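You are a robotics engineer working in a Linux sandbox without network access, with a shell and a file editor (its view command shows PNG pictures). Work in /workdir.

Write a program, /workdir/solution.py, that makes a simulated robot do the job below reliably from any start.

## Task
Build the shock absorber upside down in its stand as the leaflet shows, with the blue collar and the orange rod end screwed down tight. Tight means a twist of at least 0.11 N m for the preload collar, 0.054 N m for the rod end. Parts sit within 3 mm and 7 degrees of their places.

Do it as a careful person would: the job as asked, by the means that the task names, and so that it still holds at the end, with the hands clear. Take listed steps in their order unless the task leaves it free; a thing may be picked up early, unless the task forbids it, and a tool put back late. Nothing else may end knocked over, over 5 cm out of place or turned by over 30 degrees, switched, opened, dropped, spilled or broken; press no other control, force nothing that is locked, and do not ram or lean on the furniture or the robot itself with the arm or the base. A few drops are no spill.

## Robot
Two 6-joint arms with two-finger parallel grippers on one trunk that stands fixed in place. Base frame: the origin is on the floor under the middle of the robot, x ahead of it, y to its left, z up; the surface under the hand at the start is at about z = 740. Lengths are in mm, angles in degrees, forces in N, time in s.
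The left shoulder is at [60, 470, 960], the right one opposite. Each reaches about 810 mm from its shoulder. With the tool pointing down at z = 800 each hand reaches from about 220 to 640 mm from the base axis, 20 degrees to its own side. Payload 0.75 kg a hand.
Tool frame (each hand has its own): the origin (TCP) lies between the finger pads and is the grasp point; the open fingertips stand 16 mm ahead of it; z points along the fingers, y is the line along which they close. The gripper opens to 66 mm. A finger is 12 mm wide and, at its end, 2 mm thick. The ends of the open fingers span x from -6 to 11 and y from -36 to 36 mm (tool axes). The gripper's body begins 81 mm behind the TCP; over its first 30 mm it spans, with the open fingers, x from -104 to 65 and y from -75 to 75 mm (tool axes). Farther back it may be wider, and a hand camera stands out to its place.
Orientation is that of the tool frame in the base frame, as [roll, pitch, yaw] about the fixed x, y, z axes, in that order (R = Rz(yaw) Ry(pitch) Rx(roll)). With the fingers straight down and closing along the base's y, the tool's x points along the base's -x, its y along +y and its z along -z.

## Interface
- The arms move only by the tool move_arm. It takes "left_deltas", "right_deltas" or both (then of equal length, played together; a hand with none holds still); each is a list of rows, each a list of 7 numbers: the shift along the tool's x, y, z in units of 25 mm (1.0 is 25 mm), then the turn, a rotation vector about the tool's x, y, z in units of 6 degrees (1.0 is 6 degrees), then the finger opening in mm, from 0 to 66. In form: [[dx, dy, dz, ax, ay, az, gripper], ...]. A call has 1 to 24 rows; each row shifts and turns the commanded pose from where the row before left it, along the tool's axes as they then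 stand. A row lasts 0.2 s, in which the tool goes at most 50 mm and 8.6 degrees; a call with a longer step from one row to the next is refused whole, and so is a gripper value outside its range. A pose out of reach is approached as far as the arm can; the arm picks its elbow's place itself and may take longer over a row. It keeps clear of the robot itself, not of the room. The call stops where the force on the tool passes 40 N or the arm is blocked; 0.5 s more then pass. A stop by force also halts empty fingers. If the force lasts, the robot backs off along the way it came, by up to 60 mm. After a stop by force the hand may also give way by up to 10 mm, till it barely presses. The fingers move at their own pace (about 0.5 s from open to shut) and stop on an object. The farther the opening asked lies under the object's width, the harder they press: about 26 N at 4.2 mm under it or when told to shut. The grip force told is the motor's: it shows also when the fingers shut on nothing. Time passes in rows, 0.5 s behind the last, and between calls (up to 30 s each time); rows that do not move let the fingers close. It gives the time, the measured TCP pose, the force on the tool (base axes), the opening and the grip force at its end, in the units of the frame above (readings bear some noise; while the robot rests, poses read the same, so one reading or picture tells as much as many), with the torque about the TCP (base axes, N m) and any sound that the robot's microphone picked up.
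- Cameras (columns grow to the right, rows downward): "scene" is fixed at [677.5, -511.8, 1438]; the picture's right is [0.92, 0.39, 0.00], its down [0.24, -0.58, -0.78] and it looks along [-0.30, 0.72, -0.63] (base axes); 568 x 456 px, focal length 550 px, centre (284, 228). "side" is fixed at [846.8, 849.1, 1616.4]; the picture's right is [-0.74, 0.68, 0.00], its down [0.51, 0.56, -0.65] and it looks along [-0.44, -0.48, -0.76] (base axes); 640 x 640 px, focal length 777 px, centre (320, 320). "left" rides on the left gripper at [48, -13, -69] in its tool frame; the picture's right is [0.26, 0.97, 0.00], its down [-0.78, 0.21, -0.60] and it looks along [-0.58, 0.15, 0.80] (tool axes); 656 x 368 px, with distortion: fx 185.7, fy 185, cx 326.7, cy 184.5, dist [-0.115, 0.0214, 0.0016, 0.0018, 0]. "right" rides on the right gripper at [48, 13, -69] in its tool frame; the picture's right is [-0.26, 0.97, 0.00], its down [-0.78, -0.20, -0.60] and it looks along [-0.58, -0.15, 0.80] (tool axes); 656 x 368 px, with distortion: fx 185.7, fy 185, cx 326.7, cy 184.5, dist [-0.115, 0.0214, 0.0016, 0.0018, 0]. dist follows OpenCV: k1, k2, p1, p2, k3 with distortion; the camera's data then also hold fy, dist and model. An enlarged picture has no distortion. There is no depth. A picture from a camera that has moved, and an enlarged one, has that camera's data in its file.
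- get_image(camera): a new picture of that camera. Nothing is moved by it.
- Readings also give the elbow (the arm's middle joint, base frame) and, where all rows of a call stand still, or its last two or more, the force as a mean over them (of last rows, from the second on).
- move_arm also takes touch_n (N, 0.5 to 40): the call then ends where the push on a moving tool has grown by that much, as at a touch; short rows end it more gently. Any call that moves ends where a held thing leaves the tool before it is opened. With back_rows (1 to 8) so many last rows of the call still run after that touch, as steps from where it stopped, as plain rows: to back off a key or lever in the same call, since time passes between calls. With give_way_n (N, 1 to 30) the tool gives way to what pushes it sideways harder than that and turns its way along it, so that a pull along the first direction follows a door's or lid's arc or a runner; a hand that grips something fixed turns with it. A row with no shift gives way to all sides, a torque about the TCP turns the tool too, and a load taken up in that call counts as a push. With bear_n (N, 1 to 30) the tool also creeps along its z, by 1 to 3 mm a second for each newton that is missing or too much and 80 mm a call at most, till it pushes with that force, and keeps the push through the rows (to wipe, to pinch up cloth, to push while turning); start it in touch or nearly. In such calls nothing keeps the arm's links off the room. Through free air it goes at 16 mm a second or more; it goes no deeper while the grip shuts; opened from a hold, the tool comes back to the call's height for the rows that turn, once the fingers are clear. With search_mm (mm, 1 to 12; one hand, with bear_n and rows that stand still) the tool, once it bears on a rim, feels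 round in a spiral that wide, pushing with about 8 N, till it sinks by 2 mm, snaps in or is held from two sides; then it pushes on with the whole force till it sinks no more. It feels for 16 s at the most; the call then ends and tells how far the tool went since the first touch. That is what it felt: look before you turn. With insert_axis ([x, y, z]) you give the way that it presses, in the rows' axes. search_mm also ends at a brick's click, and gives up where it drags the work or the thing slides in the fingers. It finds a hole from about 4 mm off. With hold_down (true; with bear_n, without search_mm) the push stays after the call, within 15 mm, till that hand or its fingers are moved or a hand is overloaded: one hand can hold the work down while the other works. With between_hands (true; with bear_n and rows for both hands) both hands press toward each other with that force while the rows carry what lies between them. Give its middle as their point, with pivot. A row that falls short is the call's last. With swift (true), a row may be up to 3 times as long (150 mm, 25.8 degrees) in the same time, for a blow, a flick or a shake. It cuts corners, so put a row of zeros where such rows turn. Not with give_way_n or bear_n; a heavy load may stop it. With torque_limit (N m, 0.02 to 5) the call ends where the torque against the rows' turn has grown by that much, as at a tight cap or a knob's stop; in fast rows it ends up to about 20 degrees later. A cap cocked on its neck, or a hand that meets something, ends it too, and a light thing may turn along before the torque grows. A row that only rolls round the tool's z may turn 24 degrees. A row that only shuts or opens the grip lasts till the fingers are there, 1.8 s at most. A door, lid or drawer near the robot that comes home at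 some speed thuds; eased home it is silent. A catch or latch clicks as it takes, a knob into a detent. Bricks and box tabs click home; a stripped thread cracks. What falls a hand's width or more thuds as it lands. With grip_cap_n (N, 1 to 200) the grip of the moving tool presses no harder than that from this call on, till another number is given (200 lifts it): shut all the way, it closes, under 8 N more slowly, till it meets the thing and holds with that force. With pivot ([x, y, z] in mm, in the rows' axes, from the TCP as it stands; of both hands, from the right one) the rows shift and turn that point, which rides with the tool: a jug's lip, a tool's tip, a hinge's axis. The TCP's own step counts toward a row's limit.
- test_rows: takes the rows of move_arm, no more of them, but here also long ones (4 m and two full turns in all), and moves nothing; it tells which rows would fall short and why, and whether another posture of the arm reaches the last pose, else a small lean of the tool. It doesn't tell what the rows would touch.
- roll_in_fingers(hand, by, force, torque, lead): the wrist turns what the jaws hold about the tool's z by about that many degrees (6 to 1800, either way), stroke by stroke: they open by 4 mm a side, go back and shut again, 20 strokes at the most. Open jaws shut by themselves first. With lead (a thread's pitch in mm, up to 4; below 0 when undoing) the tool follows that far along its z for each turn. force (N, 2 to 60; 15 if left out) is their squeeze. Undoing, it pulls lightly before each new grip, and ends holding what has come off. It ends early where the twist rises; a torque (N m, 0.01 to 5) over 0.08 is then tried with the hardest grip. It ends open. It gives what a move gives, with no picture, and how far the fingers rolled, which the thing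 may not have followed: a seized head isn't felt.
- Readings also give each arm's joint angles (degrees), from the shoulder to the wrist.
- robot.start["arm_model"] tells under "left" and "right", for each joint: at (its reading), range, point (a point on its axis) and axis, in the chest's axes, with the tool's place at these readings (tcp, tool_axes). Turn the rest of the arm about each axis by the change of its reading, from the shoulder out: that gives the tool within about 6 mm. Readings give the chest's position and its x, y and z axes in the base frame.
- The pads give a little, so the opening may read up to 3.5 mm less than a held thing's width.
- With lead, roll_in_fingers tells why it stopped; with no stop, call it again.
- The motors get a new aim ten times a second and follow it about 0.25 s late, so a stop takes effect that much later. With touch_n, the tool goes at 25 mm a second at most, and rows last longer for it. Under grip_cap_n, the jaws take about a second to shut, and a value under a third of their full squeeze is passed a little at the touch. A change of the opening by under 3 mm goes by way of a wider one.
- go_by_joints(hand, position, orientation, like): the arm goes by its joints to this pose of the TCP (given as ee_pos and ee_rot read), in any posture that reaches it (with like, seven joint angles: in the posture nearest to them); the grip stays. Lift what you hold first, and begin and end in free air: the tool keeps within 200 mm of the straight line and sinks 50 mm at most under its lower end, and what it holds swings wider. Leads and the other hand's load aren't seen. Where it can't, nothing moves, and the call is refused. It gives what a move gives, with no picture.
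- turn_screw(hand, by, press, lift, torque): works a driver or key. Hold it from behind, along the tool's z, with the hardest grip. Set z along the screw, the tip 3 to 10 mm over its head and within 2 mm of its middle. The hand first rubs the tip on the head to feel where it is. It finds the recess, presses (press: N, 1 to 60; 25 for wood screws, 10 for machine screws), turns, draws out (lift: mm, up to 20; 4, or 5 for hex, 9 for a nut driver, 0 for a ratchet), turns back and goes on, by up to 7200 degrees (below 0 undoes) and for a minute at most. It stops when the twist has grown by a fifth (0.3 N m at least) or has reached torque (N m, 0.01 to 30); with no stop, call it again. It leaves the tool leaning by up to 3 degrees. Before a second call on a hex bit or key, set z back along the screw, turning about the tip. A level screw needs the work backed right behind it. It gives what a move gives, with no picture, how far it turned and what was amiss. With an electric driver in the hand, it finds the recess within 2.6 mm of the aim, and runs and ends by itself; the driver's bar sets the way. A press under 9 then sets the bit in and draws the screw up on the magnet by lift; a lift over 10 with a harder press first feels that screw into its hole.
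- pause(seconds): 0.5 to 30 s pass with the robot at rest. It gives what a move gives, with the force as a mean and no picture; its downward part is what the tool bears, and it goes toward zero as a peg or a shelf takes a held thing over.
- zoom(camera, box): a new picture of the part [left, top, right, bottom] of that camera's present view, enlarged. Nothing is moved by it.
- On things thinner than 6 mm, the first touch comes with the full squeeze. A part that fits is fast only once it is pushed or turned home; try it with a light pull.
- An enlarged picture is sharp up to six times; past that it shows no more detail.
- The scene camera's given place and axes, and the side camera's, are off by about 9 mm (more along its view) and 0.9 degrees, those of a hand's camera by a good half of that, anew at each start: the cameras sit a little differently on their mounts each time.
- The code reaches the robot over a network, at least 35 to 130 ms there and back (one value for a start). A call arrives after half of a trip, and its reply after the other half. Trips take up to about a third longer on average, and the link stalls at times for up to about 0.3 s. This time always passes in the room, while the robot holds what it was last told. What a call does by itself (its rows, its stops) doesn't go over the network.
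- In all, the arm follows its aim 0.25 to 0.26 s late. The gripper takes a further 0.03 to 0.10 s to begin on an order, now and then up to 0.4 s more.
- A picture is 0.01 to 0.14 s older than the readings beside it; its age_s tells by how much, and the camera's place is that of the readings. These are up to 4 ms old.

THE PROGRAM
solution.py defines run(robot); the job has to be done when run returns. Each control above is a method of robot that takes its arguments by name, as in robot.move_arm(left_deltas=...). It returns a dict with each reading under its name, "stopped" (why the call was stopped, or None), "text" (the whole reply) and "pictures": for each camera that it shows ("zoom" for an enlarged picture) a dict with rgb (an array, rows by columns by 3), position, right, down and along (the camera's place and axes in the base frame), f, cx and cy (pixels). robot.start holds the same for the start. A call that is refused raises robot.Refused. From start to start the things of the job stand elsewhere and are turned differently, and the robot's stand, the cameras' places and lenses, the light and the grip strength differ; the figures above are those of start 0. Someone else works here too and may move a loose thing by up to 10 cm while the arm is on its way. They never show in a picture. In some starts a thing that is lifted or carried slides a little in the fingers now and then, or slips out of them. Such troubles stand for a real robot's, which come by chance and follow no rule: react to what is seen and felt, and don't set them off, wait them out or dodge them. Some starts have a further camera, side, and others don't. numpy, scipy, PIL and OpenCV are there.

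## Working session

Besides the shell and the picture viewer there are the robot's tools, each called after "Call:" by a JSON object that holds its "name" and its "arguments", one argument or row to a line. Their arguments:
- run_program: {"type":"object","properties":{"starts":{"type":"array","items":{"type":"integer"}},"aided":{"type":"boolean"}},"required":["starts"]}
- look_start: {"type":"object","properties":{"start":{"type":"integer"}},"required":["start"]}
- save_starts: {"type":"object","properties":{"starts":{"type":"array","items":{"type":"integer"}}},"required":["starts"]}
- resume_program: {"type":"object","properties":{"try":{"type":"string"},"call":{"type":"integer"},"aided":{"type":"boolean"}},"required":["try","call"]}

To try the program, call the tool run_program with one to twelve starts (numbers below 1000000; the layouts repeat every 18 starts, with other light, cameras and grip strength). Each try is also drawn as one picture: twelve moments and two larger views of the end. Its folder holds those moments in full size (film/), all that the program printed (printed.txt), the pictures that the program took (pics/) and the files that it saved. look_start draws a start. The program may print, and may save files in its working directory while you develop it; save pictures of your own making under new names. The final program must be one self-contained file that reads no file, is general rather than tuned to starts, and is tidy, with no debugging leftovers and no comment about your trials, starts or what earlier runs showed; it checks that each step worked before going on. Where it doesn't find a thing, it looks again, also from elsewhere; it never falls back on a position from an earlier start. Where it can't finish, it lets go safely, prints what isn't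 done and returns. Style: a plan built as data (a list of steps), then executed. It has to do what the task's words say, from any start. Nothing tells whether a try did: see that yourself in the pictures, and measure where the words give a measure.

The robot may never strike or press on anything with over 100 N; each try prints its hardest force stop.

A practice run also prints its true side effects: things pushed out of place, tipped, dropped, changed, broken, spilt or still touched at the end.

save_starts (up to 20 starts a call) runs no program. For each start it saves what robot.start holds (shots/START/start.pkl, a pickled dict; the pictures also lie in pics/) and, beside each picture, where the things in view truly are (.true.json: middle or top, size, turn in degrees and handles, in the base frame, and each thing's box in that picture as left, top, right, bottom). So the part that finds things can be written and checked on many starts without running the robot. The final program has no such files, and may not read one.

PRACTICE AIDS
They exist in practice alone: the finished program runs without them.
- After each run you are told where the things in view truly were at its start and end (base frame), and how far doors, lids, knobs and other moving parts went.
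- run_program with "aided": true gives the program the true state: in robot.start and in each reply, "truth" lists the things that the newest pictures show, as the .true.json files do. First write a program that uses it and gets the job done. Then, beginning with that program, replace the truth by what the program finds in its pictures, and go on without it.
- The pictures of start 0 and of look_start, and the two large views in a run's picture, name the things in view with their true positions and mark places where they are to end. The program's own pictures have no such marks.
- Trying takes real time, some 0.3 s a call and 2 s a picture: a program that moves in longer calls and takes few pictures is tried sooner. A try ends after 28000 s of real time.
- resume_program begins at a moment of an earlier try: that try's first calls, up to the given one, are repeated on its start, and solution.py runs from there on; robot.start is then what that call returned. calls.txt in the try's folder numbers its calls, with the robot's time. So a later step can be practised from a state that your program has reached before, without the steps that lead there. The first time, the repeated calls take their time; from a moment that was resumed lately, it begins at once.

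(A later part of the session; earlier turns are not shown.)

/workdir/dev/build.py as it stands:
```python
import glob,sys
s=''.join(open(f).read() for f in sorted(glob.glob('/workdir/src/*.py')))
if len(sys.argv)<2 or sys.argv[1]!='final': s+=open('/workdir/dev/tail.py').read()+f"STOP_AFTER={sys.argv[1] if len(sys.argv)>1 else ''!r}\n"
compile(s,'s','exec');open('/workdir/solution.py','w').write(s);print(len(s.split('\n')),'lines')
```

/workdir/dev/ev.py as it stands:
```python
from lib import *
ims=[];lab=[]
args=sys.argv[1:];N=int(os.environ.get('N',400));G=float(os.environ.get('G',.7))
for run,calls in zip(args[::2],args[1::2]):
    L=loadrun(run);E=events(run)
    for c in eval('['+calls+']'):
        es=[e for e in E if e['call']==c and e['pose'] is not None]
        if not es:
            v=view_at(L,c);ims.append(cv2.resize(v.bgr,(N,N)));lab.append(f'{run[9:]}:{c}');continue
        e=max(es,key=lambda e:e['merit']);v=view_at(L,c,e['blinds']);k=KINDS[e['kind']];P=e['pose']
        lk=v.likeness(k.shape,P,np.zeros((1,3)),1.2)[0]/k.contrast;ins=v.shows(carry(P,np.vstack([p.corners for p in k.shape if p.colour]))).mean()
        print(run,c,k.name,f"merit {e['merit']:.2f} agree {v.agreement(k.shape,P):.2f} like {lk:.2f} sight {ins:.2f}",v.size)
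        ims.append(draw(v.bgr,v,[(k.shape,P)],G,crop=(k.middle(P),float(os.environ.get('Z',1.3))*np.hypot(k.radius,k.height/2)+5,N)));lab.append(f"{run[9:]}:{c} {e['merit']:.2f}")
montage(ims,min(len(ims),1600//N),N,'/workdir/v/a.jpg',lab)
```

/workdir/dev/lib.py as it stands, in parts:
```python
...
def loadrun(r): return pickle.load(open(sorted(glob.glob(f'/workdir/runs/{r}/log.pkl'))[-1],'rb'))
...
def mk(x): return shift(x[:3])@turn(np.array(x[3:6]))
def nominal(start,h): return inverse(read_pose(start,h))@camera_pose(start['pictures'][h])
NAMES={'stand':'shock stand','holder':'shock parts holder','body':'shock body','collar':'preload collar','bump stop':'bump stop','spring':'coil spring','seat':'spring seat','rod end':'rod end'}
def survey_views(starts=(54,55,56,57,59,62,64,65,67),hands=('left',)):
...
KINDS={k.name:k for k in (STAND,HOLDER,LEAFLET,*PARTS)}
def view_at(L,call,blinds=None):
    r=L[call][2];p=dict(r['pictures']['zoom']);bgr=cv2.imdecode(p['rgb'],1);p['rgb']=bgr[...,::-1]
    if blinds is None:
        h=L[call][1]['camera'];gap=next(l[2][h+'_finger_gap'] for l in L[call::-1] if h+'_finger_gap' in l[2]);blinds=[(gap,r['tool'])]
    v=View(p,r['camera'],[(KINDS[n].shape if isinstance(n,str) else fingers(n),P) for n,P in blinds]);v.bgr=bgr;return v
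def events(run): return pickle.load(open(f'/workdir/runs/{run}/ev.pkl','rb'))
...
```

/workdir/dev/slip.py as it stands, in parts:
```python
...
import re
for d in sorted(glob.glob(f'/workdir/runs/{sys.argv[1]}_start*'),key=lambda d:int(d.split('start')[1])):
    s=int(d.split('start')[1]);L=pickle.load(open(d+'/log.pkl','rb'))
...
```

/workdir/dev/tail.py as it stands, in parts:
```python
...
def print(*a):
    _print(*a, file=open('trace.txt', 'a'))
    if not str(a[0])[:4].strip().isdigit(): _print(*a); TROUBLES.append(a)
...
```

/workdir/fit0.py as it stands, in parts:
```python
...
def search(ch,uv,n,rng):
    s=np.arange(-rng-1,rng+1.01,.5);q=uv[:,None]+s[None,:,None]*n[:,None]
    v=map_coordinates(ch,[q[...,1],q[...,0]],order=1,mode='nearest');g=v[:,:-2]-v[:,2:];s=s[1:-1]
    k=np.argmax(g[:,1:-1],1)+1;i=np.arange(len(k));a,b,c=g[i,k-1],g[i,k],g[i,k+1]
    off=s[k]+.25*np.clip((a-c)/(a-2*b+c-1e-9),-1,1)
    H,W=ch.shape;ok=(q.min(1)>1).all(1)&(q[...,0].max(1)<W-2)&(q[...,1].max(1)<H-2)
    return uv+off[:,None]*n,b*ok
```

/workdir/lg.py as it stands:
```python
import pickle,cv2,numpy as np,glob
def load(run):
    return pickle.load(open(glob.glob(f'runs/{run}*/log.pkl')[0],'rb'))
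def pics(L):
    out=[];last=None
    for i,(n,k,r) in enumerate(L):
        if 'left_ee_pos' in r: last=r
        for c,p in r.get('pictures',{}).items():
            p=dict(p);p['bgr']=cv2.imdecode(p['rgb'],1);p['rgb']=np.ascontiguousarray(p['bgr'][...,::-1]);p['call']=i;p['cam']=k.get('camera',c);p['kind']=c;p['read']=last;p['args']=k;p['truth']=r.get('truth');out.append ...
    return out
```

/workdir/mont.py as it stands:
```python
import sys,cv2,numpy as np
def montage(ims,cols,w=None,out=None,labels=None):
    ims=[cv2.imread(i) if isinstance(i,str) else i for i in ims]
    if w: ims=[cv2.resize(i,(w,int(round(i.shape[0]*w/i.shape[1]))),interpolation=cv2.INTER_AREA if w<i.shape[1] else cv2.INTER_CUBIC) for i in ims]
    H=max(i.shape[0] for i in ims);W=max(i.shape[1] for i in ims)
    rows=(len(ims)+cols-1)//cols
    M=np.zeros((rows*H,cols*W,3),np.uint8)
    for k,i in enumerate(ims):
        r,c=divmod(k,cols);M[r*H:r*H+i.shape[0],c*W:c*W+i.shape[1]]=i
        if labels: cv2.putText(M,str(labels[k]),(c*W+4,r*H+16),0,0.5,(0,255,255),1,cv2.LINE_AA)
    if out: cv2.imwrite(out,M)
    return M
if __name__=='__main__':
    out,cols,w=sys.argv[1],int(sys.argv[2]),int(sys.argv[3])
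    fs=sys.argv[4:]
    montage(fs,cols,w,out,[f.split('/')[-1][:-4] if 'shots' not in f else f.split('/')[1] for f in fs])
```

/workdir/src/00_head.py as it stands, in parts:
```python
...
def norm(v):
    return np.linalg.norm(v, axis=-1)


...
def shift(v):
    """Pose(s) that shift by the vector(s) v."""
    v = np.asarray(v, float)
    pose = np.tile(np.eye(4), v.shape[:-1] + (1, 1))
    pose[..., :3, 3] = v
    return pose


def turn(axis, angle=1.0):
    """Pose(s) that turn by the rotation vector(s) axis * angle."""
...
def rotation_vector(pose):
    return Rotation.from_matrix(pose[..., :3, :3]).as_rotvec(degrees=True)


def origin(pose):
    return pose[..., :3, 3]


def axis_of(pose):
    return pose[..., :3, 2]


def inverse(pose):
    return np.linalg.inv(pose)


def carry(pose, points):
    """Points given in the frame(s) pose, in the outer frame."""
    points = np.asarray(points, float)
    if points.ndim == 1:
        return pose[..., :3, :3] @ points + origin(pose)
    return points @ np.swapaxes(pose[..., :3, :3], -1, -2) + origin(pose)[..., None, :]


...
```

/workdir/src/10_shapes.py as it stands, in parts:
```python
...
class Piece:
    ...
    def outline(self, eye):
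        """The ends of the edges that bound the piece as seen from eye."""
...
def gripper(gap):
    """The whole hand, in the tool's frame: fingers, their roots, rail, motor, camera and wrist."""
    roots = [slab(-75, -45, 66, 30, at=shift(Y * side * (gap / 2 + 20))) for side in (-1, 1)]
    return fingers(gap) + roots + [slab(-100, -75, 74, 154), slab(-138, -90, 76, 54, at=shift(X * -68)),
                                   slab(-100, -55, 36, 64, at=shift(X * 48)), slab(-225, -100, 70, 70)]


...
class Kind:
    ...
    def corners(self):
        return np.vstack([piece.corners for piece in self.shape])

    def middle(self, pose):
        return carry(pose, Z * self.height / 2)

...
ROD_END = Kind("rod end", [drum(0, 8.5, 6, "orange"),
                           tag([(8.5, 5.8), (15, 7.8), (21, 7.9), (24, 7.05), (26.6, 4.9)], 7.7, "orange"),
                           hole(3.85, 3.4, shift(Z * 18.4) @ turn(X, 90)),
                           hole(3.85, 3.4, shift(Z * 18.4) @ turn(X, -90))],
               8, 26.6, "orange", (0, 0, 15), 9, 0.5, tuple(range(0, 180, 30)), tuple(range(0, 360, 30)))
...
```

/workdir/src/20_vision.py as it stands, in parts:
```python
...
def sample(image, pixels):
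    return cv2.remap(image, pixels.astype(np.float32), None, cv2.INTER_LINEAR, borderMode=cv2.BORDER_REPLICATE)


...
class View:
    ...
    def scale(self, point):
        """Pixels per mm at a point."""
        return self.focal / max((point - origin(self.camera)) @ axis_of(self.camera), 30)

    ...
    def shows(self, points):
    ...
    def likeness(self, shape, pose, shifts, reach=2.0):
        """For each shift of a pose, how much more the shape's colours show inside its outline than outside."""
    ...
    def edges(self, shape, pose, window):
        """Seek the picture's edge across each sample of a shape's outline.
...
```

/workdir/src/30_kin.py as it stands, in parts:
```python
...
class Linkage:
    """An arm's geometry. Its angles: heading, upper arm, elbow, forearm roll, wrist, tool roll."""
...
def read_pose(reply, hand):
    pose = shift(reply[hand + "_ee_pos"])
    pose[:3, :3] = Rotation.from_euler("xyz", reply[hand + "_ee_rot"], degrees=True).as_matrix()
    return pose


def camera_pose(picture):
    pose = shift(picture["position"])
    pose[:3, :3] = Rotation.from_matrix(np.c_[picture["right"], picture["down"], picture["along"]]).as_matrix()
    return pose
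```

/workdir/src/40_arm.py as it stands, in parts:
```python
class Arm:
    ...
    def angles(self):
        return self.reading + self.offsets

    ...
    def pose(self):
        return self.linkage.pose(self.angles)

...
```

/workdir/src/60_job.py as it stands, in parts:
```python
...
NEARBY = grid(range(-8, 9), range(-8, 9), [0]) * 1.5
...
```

```bash
cd /workdir/dev; export OMP_NUM_THREADS=1 OPENBLAS_NUM_THREADS=1; cat > b1.py <<'E'
from lib import *
TN={'stand':'shock stand','holder':'shock parts holder'}
G=['standF','standM','holderF','shock body','preload collar','bump stop','coil spring','spring seat']
ALL={}
for d in sorted(glob.glob(f'/workdir/runs/{sys.argv[1]}_start*')):
    run=d.split('/')[-1];L=loadrun(run);E=events(run)
    for h in ('left','right'):
        K=Linkage(L[0][2],h);N=nominal(L[0][2],h);R=[]
        for e in E:
            n,k,r=L[e['call']]
            if k['camera']!=h or e['pose'] is None or e['merit']<.6 or e['kind']=='rod end' or 'axes' in e['kw'] or len(e['args'])>4: continue
            t=[t for t in r['truth'] if t['name']==TN.get(e['kind'],e['kind'])]
            if not t or t[0]['tilt']>3: continue
            kind=KINDS[e['kind']];loc=carry(inverse(e['camera']),kind.middle(e['pose']));g=e['kind']
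            if g in TN: g+='F' if norm(loc)>330 else 'M'
            if g not in G: continue
            R.append((K.angles(camera_pose(r['pictures']['zoom'])@inverse(N)),inverse(r['tool'])@e['camera'],loc,G.index(g),t[0]['centre'],axis_of(inverse(e['camera'])@e['pose'])))
        q,M,loc,g,T,ax=[np.array(c) for c in zip(*R)];ALL[run,h]=(q,M,loc,g,T)
        def res(x):
            C=K.pose(q+x[:6])@M;return np.r_[(np.einsum('nij,nj->ni',C[:,:3,:3],loc*(1+x[6:][g,None]/100))+origin(C)-T).ravel(),x/5]
        s=least_squares(res,np.zeros(6+len(G)),loss='soft_l1')
        print(run[-2:],h[0],len(q),s.x[:6].round(1),' '.join(f'{G[i][-6:]} {s.x[6+i]:5.1f}' if (g==i).any() else ' '*12 for i in range(len(G))),'rms',res(s.x)[:-len(s.x)].reshape(-1,3).std(0).round(1))
pickle.dump(ALL,open('b1.pkl','wb'))
E
python b1.py 025
```

```text
72 l 71 [-1.   0.2  0.1  1.8 -0.9  1.6] standF  -0.3 standM  -0.4 olderF   0.0 k body  -0.3 collar   0.2 p stop   0.8 spring  -0.9 g seat   0.7 rms [0.5 0.5 0.5]
72 r 7 [-1.7  0.7 -0.2  1.2  0.8 -2.8]                           olderF   0.9                           p stop   0.8                           rms [0.8 1.2 1.4]
73 l 44 [-0.7  1.6 -2.8  4.3  3.7  4.2] standF   1.0 standM   0.4 olderF   0.6 k body   1.1 collar   0.7 p stop   1.0                           rms [1.  1.7 0.7]
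73 r 9 [-0.8 -0.4  0.4  1.3  1.5  0.4] standF  -0.2              olderF   0.6                                                                  rms [0.4 0.8 1.8]
74 l 81 [-0.1  1.2 -2.   2.   2.9 -3. ] standF   0.6 standM   0.3 olderF   0.5 k body   1.0 collar   0.1 p stop   0.9 spring  -0.1 g seat   1.8 rms [0.8 1.1 0.7]
74 r 12 [ 0.5  0.5 -1.1 -1.9  2.  -1.5] standF  -0.5              olderF   0.7                           p stop   1.8              g seat   1.7 rms [0.6 0.5 0.8]
75 l 78 [ 1.8 -0.3  0.6 -4.2 -0.   0.2] standF  -0.2 standM  -0.3 olderF  -0.1 k body  -1.0 collar  -0.2 p stop   0.0 spring  -0.8 g seat   0.8 rms [0.5 0.6 0.3]
75 r 12 [ 0.4  0.1  0.  -1.2 -0.2 -2.9] standF  -0.6              olderF  -0.1              collar  -0.1                           g seat   0.3 rms [0.2 0.7 1. ]
76 l 80 [-0.5  0.4 -0.4  2.3  0.6  2.7] standF   0.1 standM  -0.4 olderF  -0.0 k body  -0.3 collar  -0.4 p stop  -0.0 spring  -0.9 g seat   0.8 rms [0.5 0.6 0.4]
76 r 12 [-1.2 -0.3  0.5  3.  -0.2  1.8] standF  -0.9              olderF   0.2                           p stop   0.3                           rms [0.8 0.5 1.2]
77 l 72 [-1.1  0.6 -1.   3.3  1.2 -2. ] standF   0.3 standM   0.1 olderF  -0.1 k body   0.3 collar  -0.2 p stop   0.5 spring  -0.3 g seat   1.9 rms [0.6 0.4 0.4]
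77 r 11 [ 0.4  0.2 -0.2 -0.6 -0.3  2.3] standF  -0.7              olderF  -0.3              collar  -0.4                                        rms [0.8 1.1 0.6]
80 l 74 [-1.6  0.2  0.1  4.3 -0.5 -2.2] standF  -0.2 standM  -0.2 olderF   0.1 k body  -0.1 collar   0.2              spring  -0.4 g seat   1.8 rms [0.6 0.7 0.4]
80 r 13 [-0.9 -0.3  0.6  2.4 -0.6  0.5] standF  -0.8              olderF  -0.3              collar   0.1                           g seat   1.0 rms [0.5 0.6 0.3]
81 l 76 [ 0.5  0.3 -0.3 -0.3  1.1 -0.9] standF  -0.4 standM  -0.7 olderF  -0.2 k body  -0.5 collar  -1.0 p stop   0.2 spring  -1.1 g seat   0.3 rms [0.6 0.9 0.7]
81 r 12 [-0.   1.  -1.8 -0.6  2.2 -2.9] standF  -0.6              olderF  -0.0              collar  -1.0                           g seat  -0.2 rms [1.1 1.  1.1]
83 l 69 [-0.2 -0.1  0.5 -0.6 -1.3 -0.9] standF  -0.3 standM  -0.5 olderF  -0.7 k body  -0.3 collar  -0.2 p stop  -0.0              g seat   0.6 rms [0.5 0.6 0.4]
83 r 11 [ 2.6  0.1  0.3 -6.6 -1.4  1.6] standF  -0.1 standM   0.8 olderF  -0.3 k body   0.0                                                     rms [0.6 0.9 0.5]
85 l 54 [ 0.5 -0.5  0.7 -2.8 -1.2 -2.3] standF  -0.8 standM  -0.3 olderF  -1.1 k body  -0.1 collar   0.2 p stop   0.6 spring  -1.4 g seat   1.3 rms [1.5 1.7 1. ]
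85 r 21 [ 0.1  0.8 -1.3 -1.3  2.  -0.1] standF  -0.0 standM   0.5 olderF   0.4 k body  -0.1 collar   0.6 p stop   0.6              g seat   1.0 rms [0.5 1.6 0.8]
86 l 76 [-0.   0.3 -0.1  0.9  0.3 -0.5] standF  -0.0 standM  -0.2              k body  -0.1 collar  -0.1 p stop   0.0 spring  -0.4 g seat   1.0 rms [0.4 0.5 0.3]
86 r 17 [ 0.8 -0.6  1.2  0.4 -2.9 -0.3] standF  -0.7 standM   0.7 olderF  -0.3 k body   0.6 collar   0.1              spring  -1.0              rms [0.9 2.8 1.1]
89 l 26 [-0.9 -1.   1.9 -1.2 -4.2 -0.5] standF  -0.4 standM  -0.9 olderF  -1.3 k body  -1.5 collar  -1.1                                        rms [1.  3.  0.8]
89 r 2 [ 0.8  0.1  0.1 -1.1 -0.5 -2.4] standF  -1.3              olderF  -0.3                                                                  rms [0. 0. 0.]
```

```bash
cd /workdir/dev; export OMP_NUM_THREADS=1 OPENBLAS_NUM_THREADS=1; N=400 Z=1.5 python ev.py 025_start86 526,531,580,637 025_start83 94 025_start72 407,410,415; cd ../runs/025_start86; awk '$1>=526 && $1<=531 || $1>=620 && $1<=650' trace.txt | grep -v "see stand" | cut -c1-220 | head -30; cd ../025_start72; awk '$1>=398 && $1<=428' trace.txt | grep -v "see stand" | cut -c1-220 | head -30;  cd ../025_start83; awk '$1>=81 && $1<=100' trace.txt | grep -v "see stand" | cut -c1-220 | tail -12
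```

```text
025_start86 526 rod end merit 0.77 agree 0.76 like 1.32 sight 1.00 [656 373]
025_start86 637 rod end merit 0.77 agree 0.77 like 1.47 sight 0.95 [656 373]
025_start83 94 holder merit 0.30 agree 0.77 like 0.40 sight 0.50 [656 373]
025_start72 407 spring seat merit 0.62 agree 0.62 like 0.87 sight 1.00 [656 373]
025_start72 410 spring seat merit 0.69 agree 0.69 like 1.17 sight 0.94 [656 373]
025_start72 415 spring seat merit 0.61 agree 0.60 like 1.23 sight 0.93 [656 373]
 526       see rod end 0.77 [454.2 -14.7 753.4] y143.6 t0.4 | err [4.2 5.3 0.4] y143 t0
 527       settle [-0.1  1.3 14. ] [ 0.7 -1.5  0.9] ang 0.3 F2
 530       settle [-1.3 -0.9  5.4] [ 1.1 -1.4 -0. ] [-0.1 -0.4 -0.7] ang 0.3 F1
 531       see rod end 0.00 none
 623     travel right [444. -29. 856.] err [-7.9  6.6 -5.6] q [ 50. -31.  45.   1.  67.  -7.]
 625       see rod end 0.83 [454.6 -13.1 753.5] y143.3 t0.1 | err [4.6 6.9 0.5] y143 t0
 626       settle [ 1.3 -5.   9.5] [-0.7  1.2  0.2] ang 0.1 F1
 630       settle [0.1 1.9 5.6] [0.5 1.1 0.7] [1.2 0.8 0.4] [ 0.2 -0.3  0. ] ang 0.2 F2
 631       see rod end 0.69 [454.6 -13.2 753.5] y140.9 t0.3 | err [4.6 6.8 0.5] y143 t0
 634       settle [ 0.5 -1.1 -0.2] [-0.6  1.8 -0.1] [-1.1  0.2 -0.4] [-0.3 -0.4 -0.5] ang 0.6 F1
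 635       grip right 0 -> 14.8
 637       see rod end 0.77 [456.1 -13.  778.2] y140.8 t1.2 | err [ 5.1  7.  -0.8] y142 t0
 637       in hand [-1.  -0.1 11.9] axis [-10.3   0.1] gap 14.8
 637   set_down rod end
 639     travel right [260. -53. 797.] err [2.  1.  5.8] q [ 62. -49.  89.   8.  41. -36.]
 640       see rod end 0.80 [263.2 -49.7 788.6] y-179.8 t0.7 | err [ 6.2  4.3 -0.4] y-179 t2
 640       in hand [-1.4 -0.2 12.4] axis [-11.    0.1] gap 14.8
 646       lower to 739.5 True (-1.1,-0.2,9.5|2) (-1.4,-0.2,6.1|2) (-1.5,-0.2,2.5|2) (-1.3,0.2,0.3|6) (-1.3,0.2,0.3|2)
 648     grasp rod end 0.4 left direct=True lean 0 q [-69. -24.  46.   0.  67. -69.]
 399     travel left [311.  11. 852.] err [ 3.   1.1 -1.9] q [-63. -36.  54.   4.  75.   9.]
 400       see spring seat 0.76 [315.5  15.4 753.2] y-174.4 t20.4 | err [0.5 2.4 4.2] y-117 t27
 400     grasp spring seat 0.5 left direct=True lean 10 q [-61. -37.  73.   0.  43.  -0.]
 401     travel left [308.  29. 855.] err [ 0.2  1.2 -3.4] q [-61. -48.  76.   0.  53.  -1.]
 403       see spring seat 0.65 [313.8  15.4 752.4] y116.9 t30.9 | err [-1.2  2.4  3.4] y-117 t27
 404       settle [ 1.7  0.4 14.9] [-0.4  0.8 -0.2] ang 0.1 F2
 406       settle [-1.2  2.   3.7] [-0.1 -0.5  0.2] ang 0.2 F3
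 407       see spring seat 0.62 [314.4  14.3 752.7] y118.7 t48.9 | err [-0.6  1.3  3.7] y-117 t27
 407       settle [-0.7  0.4  0.2] ang 0.2 F0
 408       grip left 0 -> 27.7
 410       see spring seat 0.51 [314.1  14.7 781.6] y119.7 t25.5 | err [-0.9  2.7  2.6] y-117 t26
 410       see spring seat 0.69 [314.5  14.  781.9] y119.6 t49.8 | err [-0.5  2.   2.9] y-117 t26
 410       in hand [ 2.7  0.2 12.5] axis [36.4  0.1] gap 27.7
 410   insert spring seat
 412     travel left [364. 211. 902.] err [-0.7 -2.9  2.8] q [-47. -40.  59.  13. 108.  21.]
 414       shaft tip off [ -0.3  -0.4 115. ] [353.8 241.9 814.3] y157.1 t0.2 | err [1.8 3.9 1.3] y-22 t0
 415       see spring seat 0.61 [359.4 217.3 895.8] y112.0 t2.9 | err [1.4 1.3 1.8] y-145 t40
 415       in hand [ 2.7  0.2 12.6] axis [38.1  0.1] gap 27.7
 419       lower to 876.8 True (0.1,-0.2,3.8|-2) (0.7,-1.1,0.6|2) (0.8,-0.7,-0.4|2)
 420       see spring seat 0.70 [353.4 242.7 882.6] y112.0 t0.1 | err [1.4 1.7 1.6] y-147 t42
 420       in hand [ 2.8  0.2 12.3] axis [37.7  0.1] gap 27.7
 420   set_down spring seat
 422     travel left [355. 131. 784.] err [-1.2  0.7 -1.7] q [-63. -30.  67.  34.  81.  43.]
 423       see spring seat 0.68 [358.8 140.5 774.2] y59.5 t1.1 | err [-0.2  0.5  3.2] y161 t42
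 423       in hand [ 2.7  0.2 12.5] axis [36.9  0.2] gap 27.7
 427       lower to 739.5 False (2.0,-2.8,12.5|2) (2.8,-3.3,13.0|2) (1.8,-3.2,13.8|1)
  91     recognise shock body True [486.7 -78.3 803.5] y87.1 t0.0 | err [ 3.7 -1.3 -0.5] y-94 t0
  91     grasp shock body 5.1 right direct=True lean 30 q [ 32. -30.  57.  34.  57.  93.]
  92     travel right [ 498. -131.  883.] err [-2.2 -4.2 -4.7] q [ 28. -40.  61.  32.  65.  93.]
  93       see shock body 0.86 [487.3 -78.2 803.6] y87.1 t0.1 | err [ 4.3 -1.2 -0.4] y-94 t0
  94       see holder 0.30 [ 451.7 -125.8  749.3] y-93.6 t0.3 | err [ 3.7 -0.8 -1.7] y-94 t0
  95     recognise holder False [ 452.6 -126.1  749.9] y-93.2 t0.4 | err [ 4.6 -1.1 -1.1] y-94 t0
  96     grasp shock body 5.1 right direct=True lean 30 q [ 32. -30.  57.  34.  57.  93.]
  97     travel right [ 499. -131.  883.] err [0.2 0.1 5.1] q [ 28. -40.  59.  32.  66.  93.]
  98       see shock body 0.85 [487.2 -78.2 803.7] y87.1 t0.1 | err [ 4.2 -1.2 -0.3] y-94 t0
  99       see holder 0.46 [ 452.8 -126.   749.7] y-93.3 t0.7 | err [ 4.8 -1.  -1.3] y-94 t0
  99     grasp shock body 5.1 right direct=True lean 30 q [ 32. -30.  57.  34.  57.  93.]
 100     travel right [ 498. -131.  883.] err [-0.5 -1.8 -2.3] q [ 28. -40.  60.  32.  65.  94.]
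```

View /workdir/v/a.jpg

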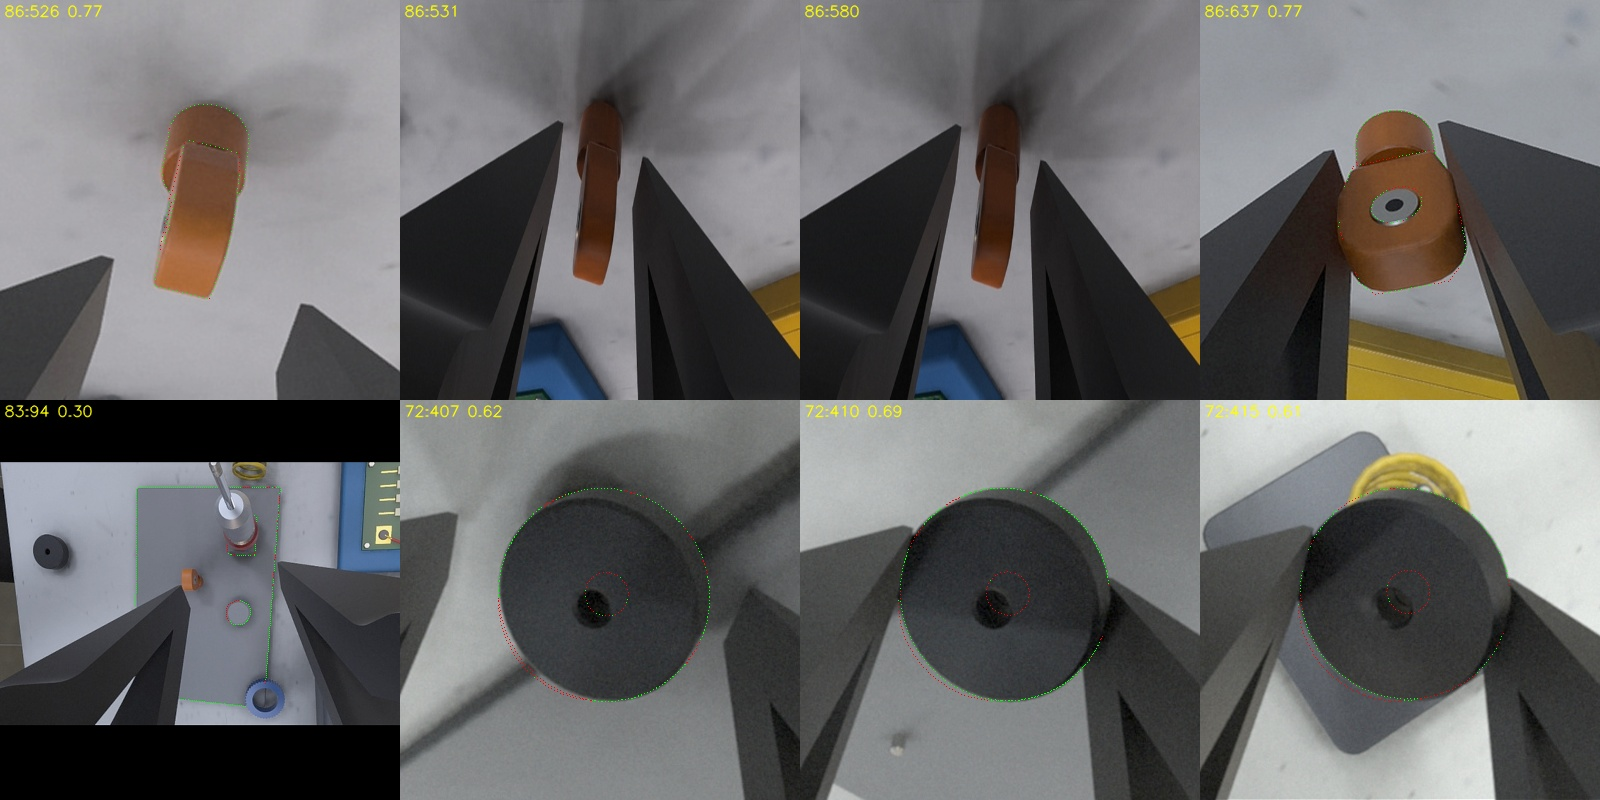

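```bash
cd /workdir/dev; export OMP_NUM_THREADS=1 OPENBLAS_NUM_THREADS=1; cat > c1.py <<'E'
from lib import *
for d in sorted(glob.glob(f'/workdir/runs/025_start*')):
    run=d.split('/')[-1];L=loadrun(run);E=events(run);out=[]
    for name,col in (('rod end','orange'),('shock body','red')):
      for h in ('left','right'):
        es=[e for e in E if e['kind']==name and e['merit']>.5 and L[e['call']][1]['camera']==h][:5];H=[]
        for e in es:
            v=view_at(L,e['call'],e['blinds']);k=KINDS[name]
            px=[p-n*v.scale(origin(e['pose'])) for pc,_,p,n in v.outline(k.shape,e['pose']) if pc.colour]
            if px: px=np.vstack(px)[None];H.append(np.array([sample(x,px)[0] for x in v._hues]))
        if H:
            H=np.hstack(H);out.append(f"{col[0]}{h[0]} r{np.percentile(H[0],[10,50,90])} y{np.percentile(H[1],[10,50,90])}")
    print(run[-2:],' | '.join(out))
L=loadrun('025_start86');v=view_at(L,531);print([[float(x[int(r*373/400),int(c*656/400)].round(2)) for x in v._hues] for c,r in((200,120),(200,180),(195,250),(190,275))], v.bgr[168,328],v.bgr[30,30])
E
python c1.py
```

```text
72 ol r[0.31 0.54 0.62] y[0.16 0.44 0.69] | or r[0.22 0.53 0.61] y[0.13 0.43 0.69] | rl r[0.26 0.51 0.69] y[-0.03  0.    0.03]
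73 rl r[0.01 0.57 0.8 ] y[-0.03  0.01  0.06]
74 ol r[0.3  0.52 0.65] y[0.16 0.42 0.74] | or r[0.36 0.54 0.63] y[0.19 0.46 0.8 ] | rl r[0.18 0.58 0.88] y[-0.06 -0.01  0.08]
75 ol r[0.26 0.53 0.63] y[0.12 0.42 0.74] | rl r[0.05 0.59 0.78] y[-0.04 -0.01  0.03]
76 ol r[0.27 0.54 0.62] y[0.14 0.43 0.68] | or r[0.33 0.54 0.63] y[0.18 0.44 0.7 ] | rl r[-0.    0.53  0.76] y[-0.04 -0.01  0.03]
77 ol r[0.24 0.56 0.62] y[0.12 0.46 0.73] | rl r[0.02 0.59 0.8 ] y[-0.03 -0.01  0.04]
80 ol r[0.38 0.55 0.62] y[0.21 0.46 0.69] | or r[0.37 0.56 0.64] y[0.21 0.51 0.81] | rl r[0.11 0.53 0.74] y[-0.04 -0.01  0.03]
81 ol r[0.35 0.54 0.63] y[0.19 0.41 0.69] | or r[0.44 0.6  0.66] y[0.31 0.63 0.88] | rl r[0.01 0.5  0.78] y[-0.04  0.    0.03]
83 ol r[0.3  0.54 0.63] y[0.15 0.42 0.69] | or r[0.43 0.58 0.65] y[0.29 0.57 0.84] | rl r[0.42 0.81 0.9 ] y[-0.25 -0.1  -0.02] | rr r[0.37 0.6  0.79] y[-0.03 -0.01  0.01]
85 ol r[0.3  0.49 0.64] y[0.17 0.38 0.78] | rl r[0.35 0.69 0.79] y[-0.53 -0.2  -0.02] | rr r[0.45 0.76 0.92] y[-0.04  0.01  0.04]
86 ol r[0.4  0.52 0.63] y[0.24 0.42 0.75] | or r[0.49 0.6  0.65] y[0.36 0.6  0.76] | rl r[0.44 0.77 0.83] y[-0.34 -0.1  -0.03] | rr r[0.43 0.74 0.9 ] y[-0.05 -0.    0.03]
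89 rl r[0.25 0.54 0.75] y[-0.05 -0.01  0.02]
[[0.4699999988079071, 0.3400000035762787, 0.25999999046325684], [0.5400000214576721, 0.44999998807907104, 0.3199999928474426], [0.49000000953674316, 0.4099999964237213, 0.4300000071525574], [0.6000000238418579, 0.6499999761581421, 0.5099999904632568]] [24 36 70] [145 140 141]
```

View /workdir/start0/pics/000_side.png

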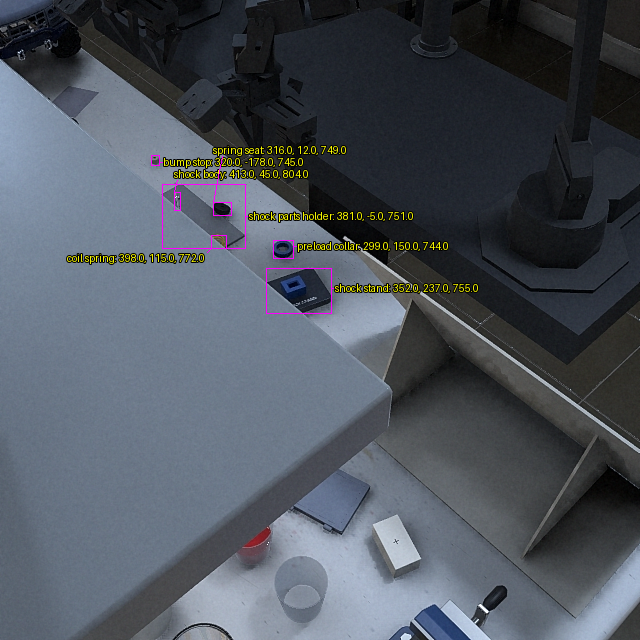

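```bash
cd /workdir/dev; export OMP_NUM_THREADS=1 OPENBLAS_NUM_THREADS=1; cat > c2.py <<'E'
from lib import *
L=loadrun('025_start86');E=events('025_start86')
for e in [e for e in E if e['call'] in(526,531)]:
    v=view_at(L,e['call'],e['blinds']);g=e['args'][0][0];print(e['call'],[(n,origin(P)) for n,P in e['blinds']],origin(v.camera),origin(g))
    lk=v.likeness(ROD_END.shape,g,NEARBY);print(lk.max(),NEARBY[lk.argmax()],v.shows(carry(g,ROD_END.corners())).mean())
E
python c2.py; python - <<'E'
import pickle
L=pickle.load(open('/workdir/runs/025_start89/log.pkl','rb'))
for i in (194,195,196,197,204,211):print(i,L[i][2].get('left_ee_pos'),L[i][2].get('left_ee_rot'))
L=pickle.load(open('/workdir/runs/025_start73/log.pkl','rb'))
for i,h in ((322,'right'),(323,'right'),(378,'left')):print(i,L[i][2].get(h+'_ee_pos'),L[i][2].get(h+'_ee_rot'))
E
cd ../runs/025_start73; awk '$1>=132 && $1<=143 || $1>=312 && $1<=324' trace.txt | cut -c1-200
```

```text
526 [(21.8, array([446.23,  -7.5 , 797.5 ])), ('shock body', array([334.95,  48.92, 755.48])), ('preload collar', array([335.04,  49.05, 784.05])), ('bump stop', array([335.21,  49.21, 828.5 ])), ('coil spring', array([334.4 ,  49.94, 789.35])), ('spring seat', array([334.75,  49.54, 851.85]))] [378.87  28.88 846.59] [455.02 -14.36 740.  ]
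0.7215290316486052 [-1.5  0.   0. ] 1.0
531 [(21.8, array([451.64, -12.8 , 766.04])), ('shock body', array([334.95,  48.92, 755.48])), ('preload collar', array([335.04,  49.05, 784.05])), ('bump stop', array([335.21,  49.21, 828.5 ])), ('coil spring', array([334.4 ,  49.94, 789.35])), ('spring seat', array([334.75,  49.54, 851.85]))] [385.1   23.67 816.17] [454.1  -14.71 740.14]
0.0 [-12. -12.   0.] 0.0
194 [216.0, 53.1, 844.9] [176.8, -3.4, 138.8]
195 [220.7, 49.1, 814.7] [177.4, -2.0, 139.3]
196 None None
197 [220.8, 48.9, 813.2] [177.4, -1.9, 139.3]
204 [221.2, 49.6, 808.5] [176.7, -2.2, 144.7]
211 [219.1, 50.3, 811.0] [177.1, -2.0, 146.5]
322 [277.5, -14.5, 830.6] [-178.4, -41.9, -7.5]
323 [277.4, -13.8, 831.0] [-178.4, -42.0, -7.2]
378 [273.6, -35.4, 819.0] [173.8, -35.6, 1.6]
 132       see preload collar 0.80 [317.1   8.6 744.7] y45.5 t0.4 | err [-8.9  3.6  0.7] y166 t0
 133       settle [ 0.  -0.8  9.6] [-0.2  0.2  0.3] ang 0.1 F2
 135       settle [0.6 0.3 4.2] [ 0.4 -0.8 -1.1] ang 0.1 F2
 136       see preload collar 0.76 [317.1   8.5 744.9] y47.2 t0.3 | err [-8.9  3.5  0.9] y166 t0
 140       settle [ 0.3 -0.9 -1.5] [ 0.  -0.1 -1.5] [-0.2  0.4 -1.4] [-0.4  0.8 -1.5] [0.8 0.2 0.2] ang 0.2 F-3
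 141       grip left 0 -> 30.9
 143       see preload collar 0.77 [317.5   8.1 780.6] y41.6 t0.1 | err [-8.5  4.1  0.6] y167 t0
 143       in hand [ 2.9  0.  11.8] axis [-0.2  0.2] gap 30.9
 143   insert preload collar
 312     travel left [292.  -2. 840.] err [ 1.9 -0.3  1.8] q [-74. -44.  75.  36.  51.  93.]
 313       see coil spring 0.04 [363.8 -17.5 753. ] y-2.5 t80.8 | err [-4.2 25.5  0. ] y82 t90
 314     recognise coil spring True [357.8 -38.3 752.8] y172.3 t90.0 | err [-10.2   4.7  -0.2] y82 t90
 314     grasp coil spring 21.8 left direct=False lean 50 q [-73. -27.  65.  53.  47.  78.]
 315     travel left [275. -27. 829.] err [ 2.1 -2.1  3.8] q [-79. -39.  72.  49.  54.  78.]
 316       see coil spring 0.45 [357.8 -38.1 755.1] y79.5 t90.3 | err [-10.2   4.9   2.1] y82 t90
 316     grasp coil spring 22.3 right direct=False lean 50 q [ 72. -32.  76. -53.  53. -64.]
 322    !! right hand out of reach, approached as far as the arm can: row 12 (row 12: the arm would meet the robot's body; short by 5.0 mm and 1.0 degrees)
 322     travel right [275. -26. 829.] err [ 2.7 -0.6  0.7] q [ 79. -41.  77. -48.  62. -65.]
 323    !! right hand out of reach, approached as far as the arm can: row 1 (row 1: the arm would meet the robot's body; short by 26.0 mm and 1.0 degrees)
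 324     grasp coil spring 22.5 left direct=False lean 50 q [-73. -27.  66.  53.  47.  78.]
```

```bash
cd /workdir; cat src/00_head.py src/30_kin.py > solution.py; cat >> solution.py <<'E'
import pickle
DOWN=turn(Y,180)
def run(robot):
    P0=read_pose(robot.start,'left');out=[]
    cases=[(y,z,0,yaw) for y in (-60,0,60,120,200,280) for z in (760,850,1000) for yaw in (-60,)]
    cases+=[(y,z,0,yaw) for y in (0,120) for z in (760,850) for yaw in (-180,-135,-90,-45,0,45,90)]
    cases+=[(y,z,l,yaw) for y in (0,120) for z in (760,830) for l in (-20,-10,15,30,45) for yaw in (-180,-90,0)]
    for y,z,l,yaw in cases:
        R=turn(Y,-l)@turn(Z,yaw)@DOWN
        P=np.array([P0,shift([330,150,950])@turn(Z,-60)@DOWN,shift([330,150,950])@R,shift([300+l,y,z])@R]+[shift([x,y,z])@R for x in np.arange(290+l,90+l,-10)])
        st=inverse(P[:-1])@P[1:]
        r=robot.test_rows(left_deltas=np.c_[origin(st)/25,rotation_vector(st)/6,np.full(len(st),45)].tolist())
        out.append(((y,z,l,yaw),P,r['text']))
    pickle.dump(out,open('probe.pkl','wb'));print(out[3][2][:900])
E
```

```text
(no output)
```

Call:
{"name": "run_program", "arguments": {
  "starts": [0]
}}

```text
start 0: the program ran to its end; ended at 9 s after 106 calls; force stops 0; side effects: none; picture: runs/026_start0/film.png
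truly, at the start (base frame, mm): shock stand middle [352.0, 237.0, 755.0], turned 163.0 degrees; shock body middle [413.0, 45.0, 804.0], turned -90.0 degrees; bump stop middle [320.0, -178.0, 745.0], turned -29.0 degrees; coil spring middle [398.0, 115.0, 772.0], turned -135.0 degrees; spring seat middle [316.0, 12.0, 749.0], turned -116.0 degrees; preload collar middle [299.0, 150.0, 744.0], turned 94.0 degrees; rod end middle [458.0, -77.0, 753.0], turned 86.0 degrees; shock parts holder middle [381.0, -5.0, 751.0], turned -90.0 degrees; throttle lever middle [540.0, -71.0, 796.0], slid to -0.0 (shut -22.0, open 22.0); transmitter power switch middle [528.0, -108.0, 780.0], turned to -12.0 degrees (shut -12.0, open 12.0); steering wheel middle [546.0, -155.0, 789.0], turned to -0.0 degrees (shut -35.0, open 35.0); transmitter battery middle [563.0, -105.0, 786.0], turned -86.0 degrees; spare hood middle [561.0, 200.0, 744.0], turned -77.0 degrees; radio transmitter middle [557.0, -114.0, 788.0], turned -86.0 degrees; spare tailgate middle [543.0, 364.0, 745.0], turned -101.0 degrees; lamp board jig middle [535.0, 40.0, 749.0], turned -90.0 degrees
truly, at the end (base frame, mm): shock stand middle [352.0, 237.0, 755.0], turned 163.0 degrees; shock body middle [413.0, 45.0, 804.0], turned -90.0 degrees; bump stop middle [320.0, -178.0, 745.0], turned -29.0 degrees; coil spring middle [398.0, 115.0, 772.0], turned -135.0 degrees; spring seat middle [316.0, 12.0, 749.0], turned -116.0 degrees; preload collar middle [299.0, 150.0, 744.0], turned 94.0 degrees; rod end middle [458.0, -77.0, 753.0], turned 86.0 degrees; shock parts holder middle [381.0, -5.0, 751.0], turned -90.0 degrees; throttle lever middle [540.0, -71.0, 796.0], slid to -0.0 (shut -22.0, open 22.0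); transmitter power switch middle [528.0, -108.0, 780.0], turned to -12.0 degrees (shut -12.0, open 12.0); steering wheel middle [546.0, -155.0, 789.0], turned to -0.0 degrees (shut -35.0, open 35.0); transmitter battery middle [563.0, -105.0, 786.0], turned -86.0 degrees; spare hood middle [561.0, 200.0, 744.0], turned -77.0 degrees; radio transmitter middle [557.0, -114.0, 788.0], turned -86.0 degrees; spare tailgate middle [543.0, 364.0, 745.0], turned -101.0 degrees; lamp board jig middle [535.0, 40.0, 749.0], turned -90.0 degrees
truly, parts that move: throttle lever slides from -22 (shut) to 22 (open) mm: -0 at the start, -0 to -0 on the way, -0 at the end; transmitter power switch turns from -12 (shut) to 12 (open) degrees: -12 at the start, -12 to -12 on the way, -12 at the end; steering wheel turns from -35 (shut) to 35 (open) degrees: -0 at the start, -0 to -0 on the way, -0 at the end
left hand would fall short: row 10, 11, 12, 13, 14, 15, 16, 17, 18, 19, 20, 21, 22, 23 (row 10: the arm would meet the robot's body; short by 10.0 mm and 0.0 degrees; no clear posture reaches the last pose from here)
```

```bash
cd /workdir/dev; python build.py >/dev/null; export OMP_NUM_THREADS=1 OPENBLAS_NUM_THREADS=1; cat > k1.py <<'E'
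from lib import *
import re
O=pickle.load(open('/workdir/runs/026_start0/probe.pkl','rb'));G=gripper(45);nm='f f root root rail motor cam wrist'.split();out=[]
for c,P,t in O:
    m=re.search(r'\(row (\d+): (.*?); short by ([\d.]+)',t)
    if not m: out.append(f'{c} none');continue
    k=int(m[1]);p=P[k];p=shift(X*min(10,float(m[3])))@p
    C=[carry(p,g.corners) for g in G];i=np.argmin([x[:,0].min() for x in C]);pt=C[i][C[i][:,0].argmin()]
    out.append(f"{c} {'' if 'body' in m[2] else m[2][:20]}{'*' if k<4 else ''} x{p[0,3]:.0f} {nm[i]} {pt.round().astype(int)}".replace(', ',','))
for i in range(0,len(out),3): print(' | '.join(out[i:i+3]))
E
python k1.py
```

```text
(-60,760,0,-60) the arm would meet t* x310 rail [225 -66 860] | (-60,850,0,-60) the arm would meet t* x310 rail [225 -66 950] | (-60,1000,0,-60) the arm would meet t* x310 rail [ 225  -66 1100]
(0,760,0,-60)  x240 rail [155  -6 860] | (0, 850, 0, -60) none | (0,1000,0,-60) the arm would meet t* x310 rail [ 225   -6 1100]
(60,760,0,-60)  x240 rail [155  54 860] | (60, 850, 0, -60) none | (60, 1000, 0, -60) none
(120,760,0,-60)  x240 rail [155 114 860] | (120, 850, 0, -60) none | (120, 1000, 0, -60) none
(200,760,0,-60)  x240 rail [155 194 860] | (200,850,0,-60)  x105 rail [ 20 194 950] | (200, 1000, 0, -60) none
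(280,760,0,-60)  x240 rail [155 274 860] | (280,850,0,-60)  x158 rail [ 73 274 950] | (280, 1000, 0, -60) none
(0,760,0,-180)  x200 motor [ 94 -27 898] | (0,760,0,-135)  x235 motor [141 -56 898] | (0,760,0,-90)  x235 rail [158 -37 860]
(0,760,0,-45)  x236 rail [155 -28 860] | (0,760,0,0)  x200 cam [134  32 860] | (0,760,0,45)  x236 rail [155  28 860]
(0,760,0,90)  x235 rail [158 -37 860] | (0, 850, 0, -180) none | (0, 850, 0, -135) none
(0, 850, 0, -90) none | (0, 850, 0, -45) none | (0, 850, 0, 0) none
(0, 850, 0, 45) none | (0, 850, 0, 90) none | (120,760,0,-180)  x200 motor [ 94  93 898]
(120,760,0,-135)  x236 motor [142  64 898] | (120,760,0,-90)  x235 rail [158  83 860] | (120,760,0,-45)  x236 rail [155  92 860]
(120,760,0,0)  x229 cam [163 152 860] | (120,760,0,45)  x236 rail [155 148 860] | (120,760,0,90)  x235 rail [158  83 860]
(120, 850, 0, -180) none | (120, 850, 0, -135) none | (120, 850, 0, -90) none
(120, 850, 0, -45) none | (120, 850, 0, 0) none | (120, 850, 0, 45) none
(120, 850, 0, 90) none | (0,760,-20,-180)  x180 motor [111 -27 881] | (0,760,-20,-90)  x216 rail [169 -37 857]
(0,760,-20,0)  x185 cam [142  32 834] | (0,760,-10,-180)  x190 motor [101 -27 867] | (0,760,-10,-90)  x225 rail [162 -37 847]
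(0,760,-10,0)  x190 cam [135  32 826] | (0,760,15,-180)  x301 motor [163 -27 866] | (0,760,15,-90)  x271 rail [171  37 837]
(0,760,15,0)  x259 wrist [167  35 968] | (0,760,30,-180) * x340 motor [179 -27 827] | (0,760,30,-90)  x289 wrist [146 -35 937]
(0,760,30,0)  x270 wrist [127  35 937] | (0,760,45,-180)  x335 wrist [151 -35 894] | (0,760,45,-90)  x295 wrist [111 -35 894]
(0,760,45,0)  x279 wrist [ 95  35 894] | (0,830,-20,-180)  x184 motor [115 -27 951] | (0,830,-20,-90)  x214 rail [167 -37 927]
(0,830,-20,0)  x189 cam [146  32 904] | (0,830,-10,-180)  x180 motor [ 91 -27 937] | (0,830,-10,-90) the arm would meet t* x293 rail [230 -37 917]
(0,830,-10,0)  x186 cam [131  32 896] | (0,830,15,-180)  x182 motor [ 44 -27 936] | (0,830,15,-90)  x223 rail [123  37 907]
(0,830,15,0)  x185 wrist [  93   35 1038] | (0,830,30,-180)  x185 motor [ 24 -27 897] | (0,830,30,-90)  x238 wrist [  95  -35 1007]
(0,830,30,0)  x190 wrist [  47   35 1007] | (0,830,45,-180)  x329 wrist [145 -35 964] | (0,830,45,-90)  x275 wrist [ 91 -35 964]
(0,830,45,0)  x195 wrist [ 11  35 964] | (120,760,-20,-180)  x180 motor [111  93 881] | (120,760,-20,-90)  x216 rail [169  83 857]
(120,760,-20,0)  x185 cam [142 152 834] | (120,760,-10,-180)  x190 motor [101  93 867] | (120,760,-10,-90)  x225 rail [162  83 847]
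(120,760,-10,0)  x190 cam [135 152 826] | (120,760,15,-180)  x303 motor [165  93 866] | (120,760,15,-90)  x271 rail [171 157 837]
(120,760,15,0)  x259 wrist [167 155 968] | (120,760,30,-180) * x340 motor [179  93 827] | (120,760,30,-90)  x289 wrist [146  85 937]
(120,760,30,0)  x270 wrist [127 155 937] | (120,760,45,-180)  x335 wrist [151  85 894] | (120,760,45,-90)  x301 wrist [117  85 894]
(120,760,45,0)  x301 wrist [117 155 894] | (120,830,-20,-180)  x180 motor [111  93 951] | (120,830,-20,-90)  x214 rail [167  83 927]
(120,830,-20,0)  x189 cam [146 152 904] | (120,830,-10,-180)  x180 motor [ 91  93 937] | (120,830,-10,-90)  x214 rail [151  83 917]
(120,830,-10,0)  x186 cam [131 152 896] | (120,830,15,-180)  x184 motor [ 46  93 936] | (120,830,15,-90)  x224 rail [124 157 907]
(120,830,15,0)  x185 wrist [  93  155 1038] | (120,830,30,-180)  x187 motor [ 26  93 897] | (120,830,30,-90)  x240 wrist [  97   85 1007]
(120,830,30,0)  x190 wrist [  47  155 1007] | (120,830,45,-180)  x332 wrist [148  85 964] | (120,830,45,-90)  x280 wrist [ 96  85 964]
(120,830,45,0)  x195 wrist [ 11 155 964]
```

```bash
cd /workdir/dev; export OMP_NUM_THREADS=1 OPENBLAS_NUM_THREADS=1; cat > k2.py <<'E'
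from lib import *
import re
O=pickle.load(open('/workdir/runs/026_start0/probe.pkl','rb'));B=[];C=[]
for c,P,t in O:
    m=re.search(r'\(row (\d+): (.*?); short by ([\d.]+)',t)
    if m and 'body' in m[2] and int(m[1])>3 and c[0]<150: B.append(shift(X*min(10,float(m[3])))@P[int(m[1])]);C.append(c)
def sk(g):
    return np.vstack([np.linspace(p.corners[p.edges[:,0]],p.corners[p.edges[:,1]],20).reshape(-1,3) for p in gripper(g)])
for r,i,h,g in ((89,197,'left',46),(89,204,'left',46),(73,323,'right',40),(73,378,'left',40)):
    B.append(read_pose(loadrun(f'025_start{r}')[i][2],h));C.append((r,i))
for g in (45,66):
    W=carry(np.array(B),sk(g))
    def d(x): return np.hypot(np.maximum(W[...,0]-x[0],0),np.maximum(W[...,2]-x[1],0)).min(1)
    best=min((np.minimum(abs(D-np.median(D)),10).mean(),a,b,np.median(D)) for a in range(120,165,5) for b in range(780,835,5) for D in [d((a,b))]);print(g,best)
    D=d(best[1:3]);print(D.round().astype(int))
E
python k2.py
```

```text
45 (np.float64(5.08352486275819), 160, 820, np.float64(14.570918249247248))
[14 14 14  7 11 15  7  0  7 15  7 12 15  7  3  7 15  4 17  7  5 16  1 15 15 14 12  3  2 10  2 17 26 16 14 15 17 27 16 17 21 18 21 11  2  4 17  7  5 16  1 17 15 14 12  3  2 16 22 13 26 16 14 26 15 18
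 28 16 18 22 18 23 15  2 26 26  6  8]
66 (np.float64(4.709058385958049), 160, 830, np.float64(6.669524513197516))
[ 5  5  5  6  4  5  5  0  5  5  6  5  5  5  3  5  5  4  7  0  5  6  0 12 12 12 12  3  2 10  0 17 16 16 13 15 11 11 11  9  5 11 14  4  0  4  7  0  5  6  0 14 12 12 12  3  2 16 16 13 16 16 13 14 15 13
 12 11 11  5 11 16  8  0 15 17  0  0]
```

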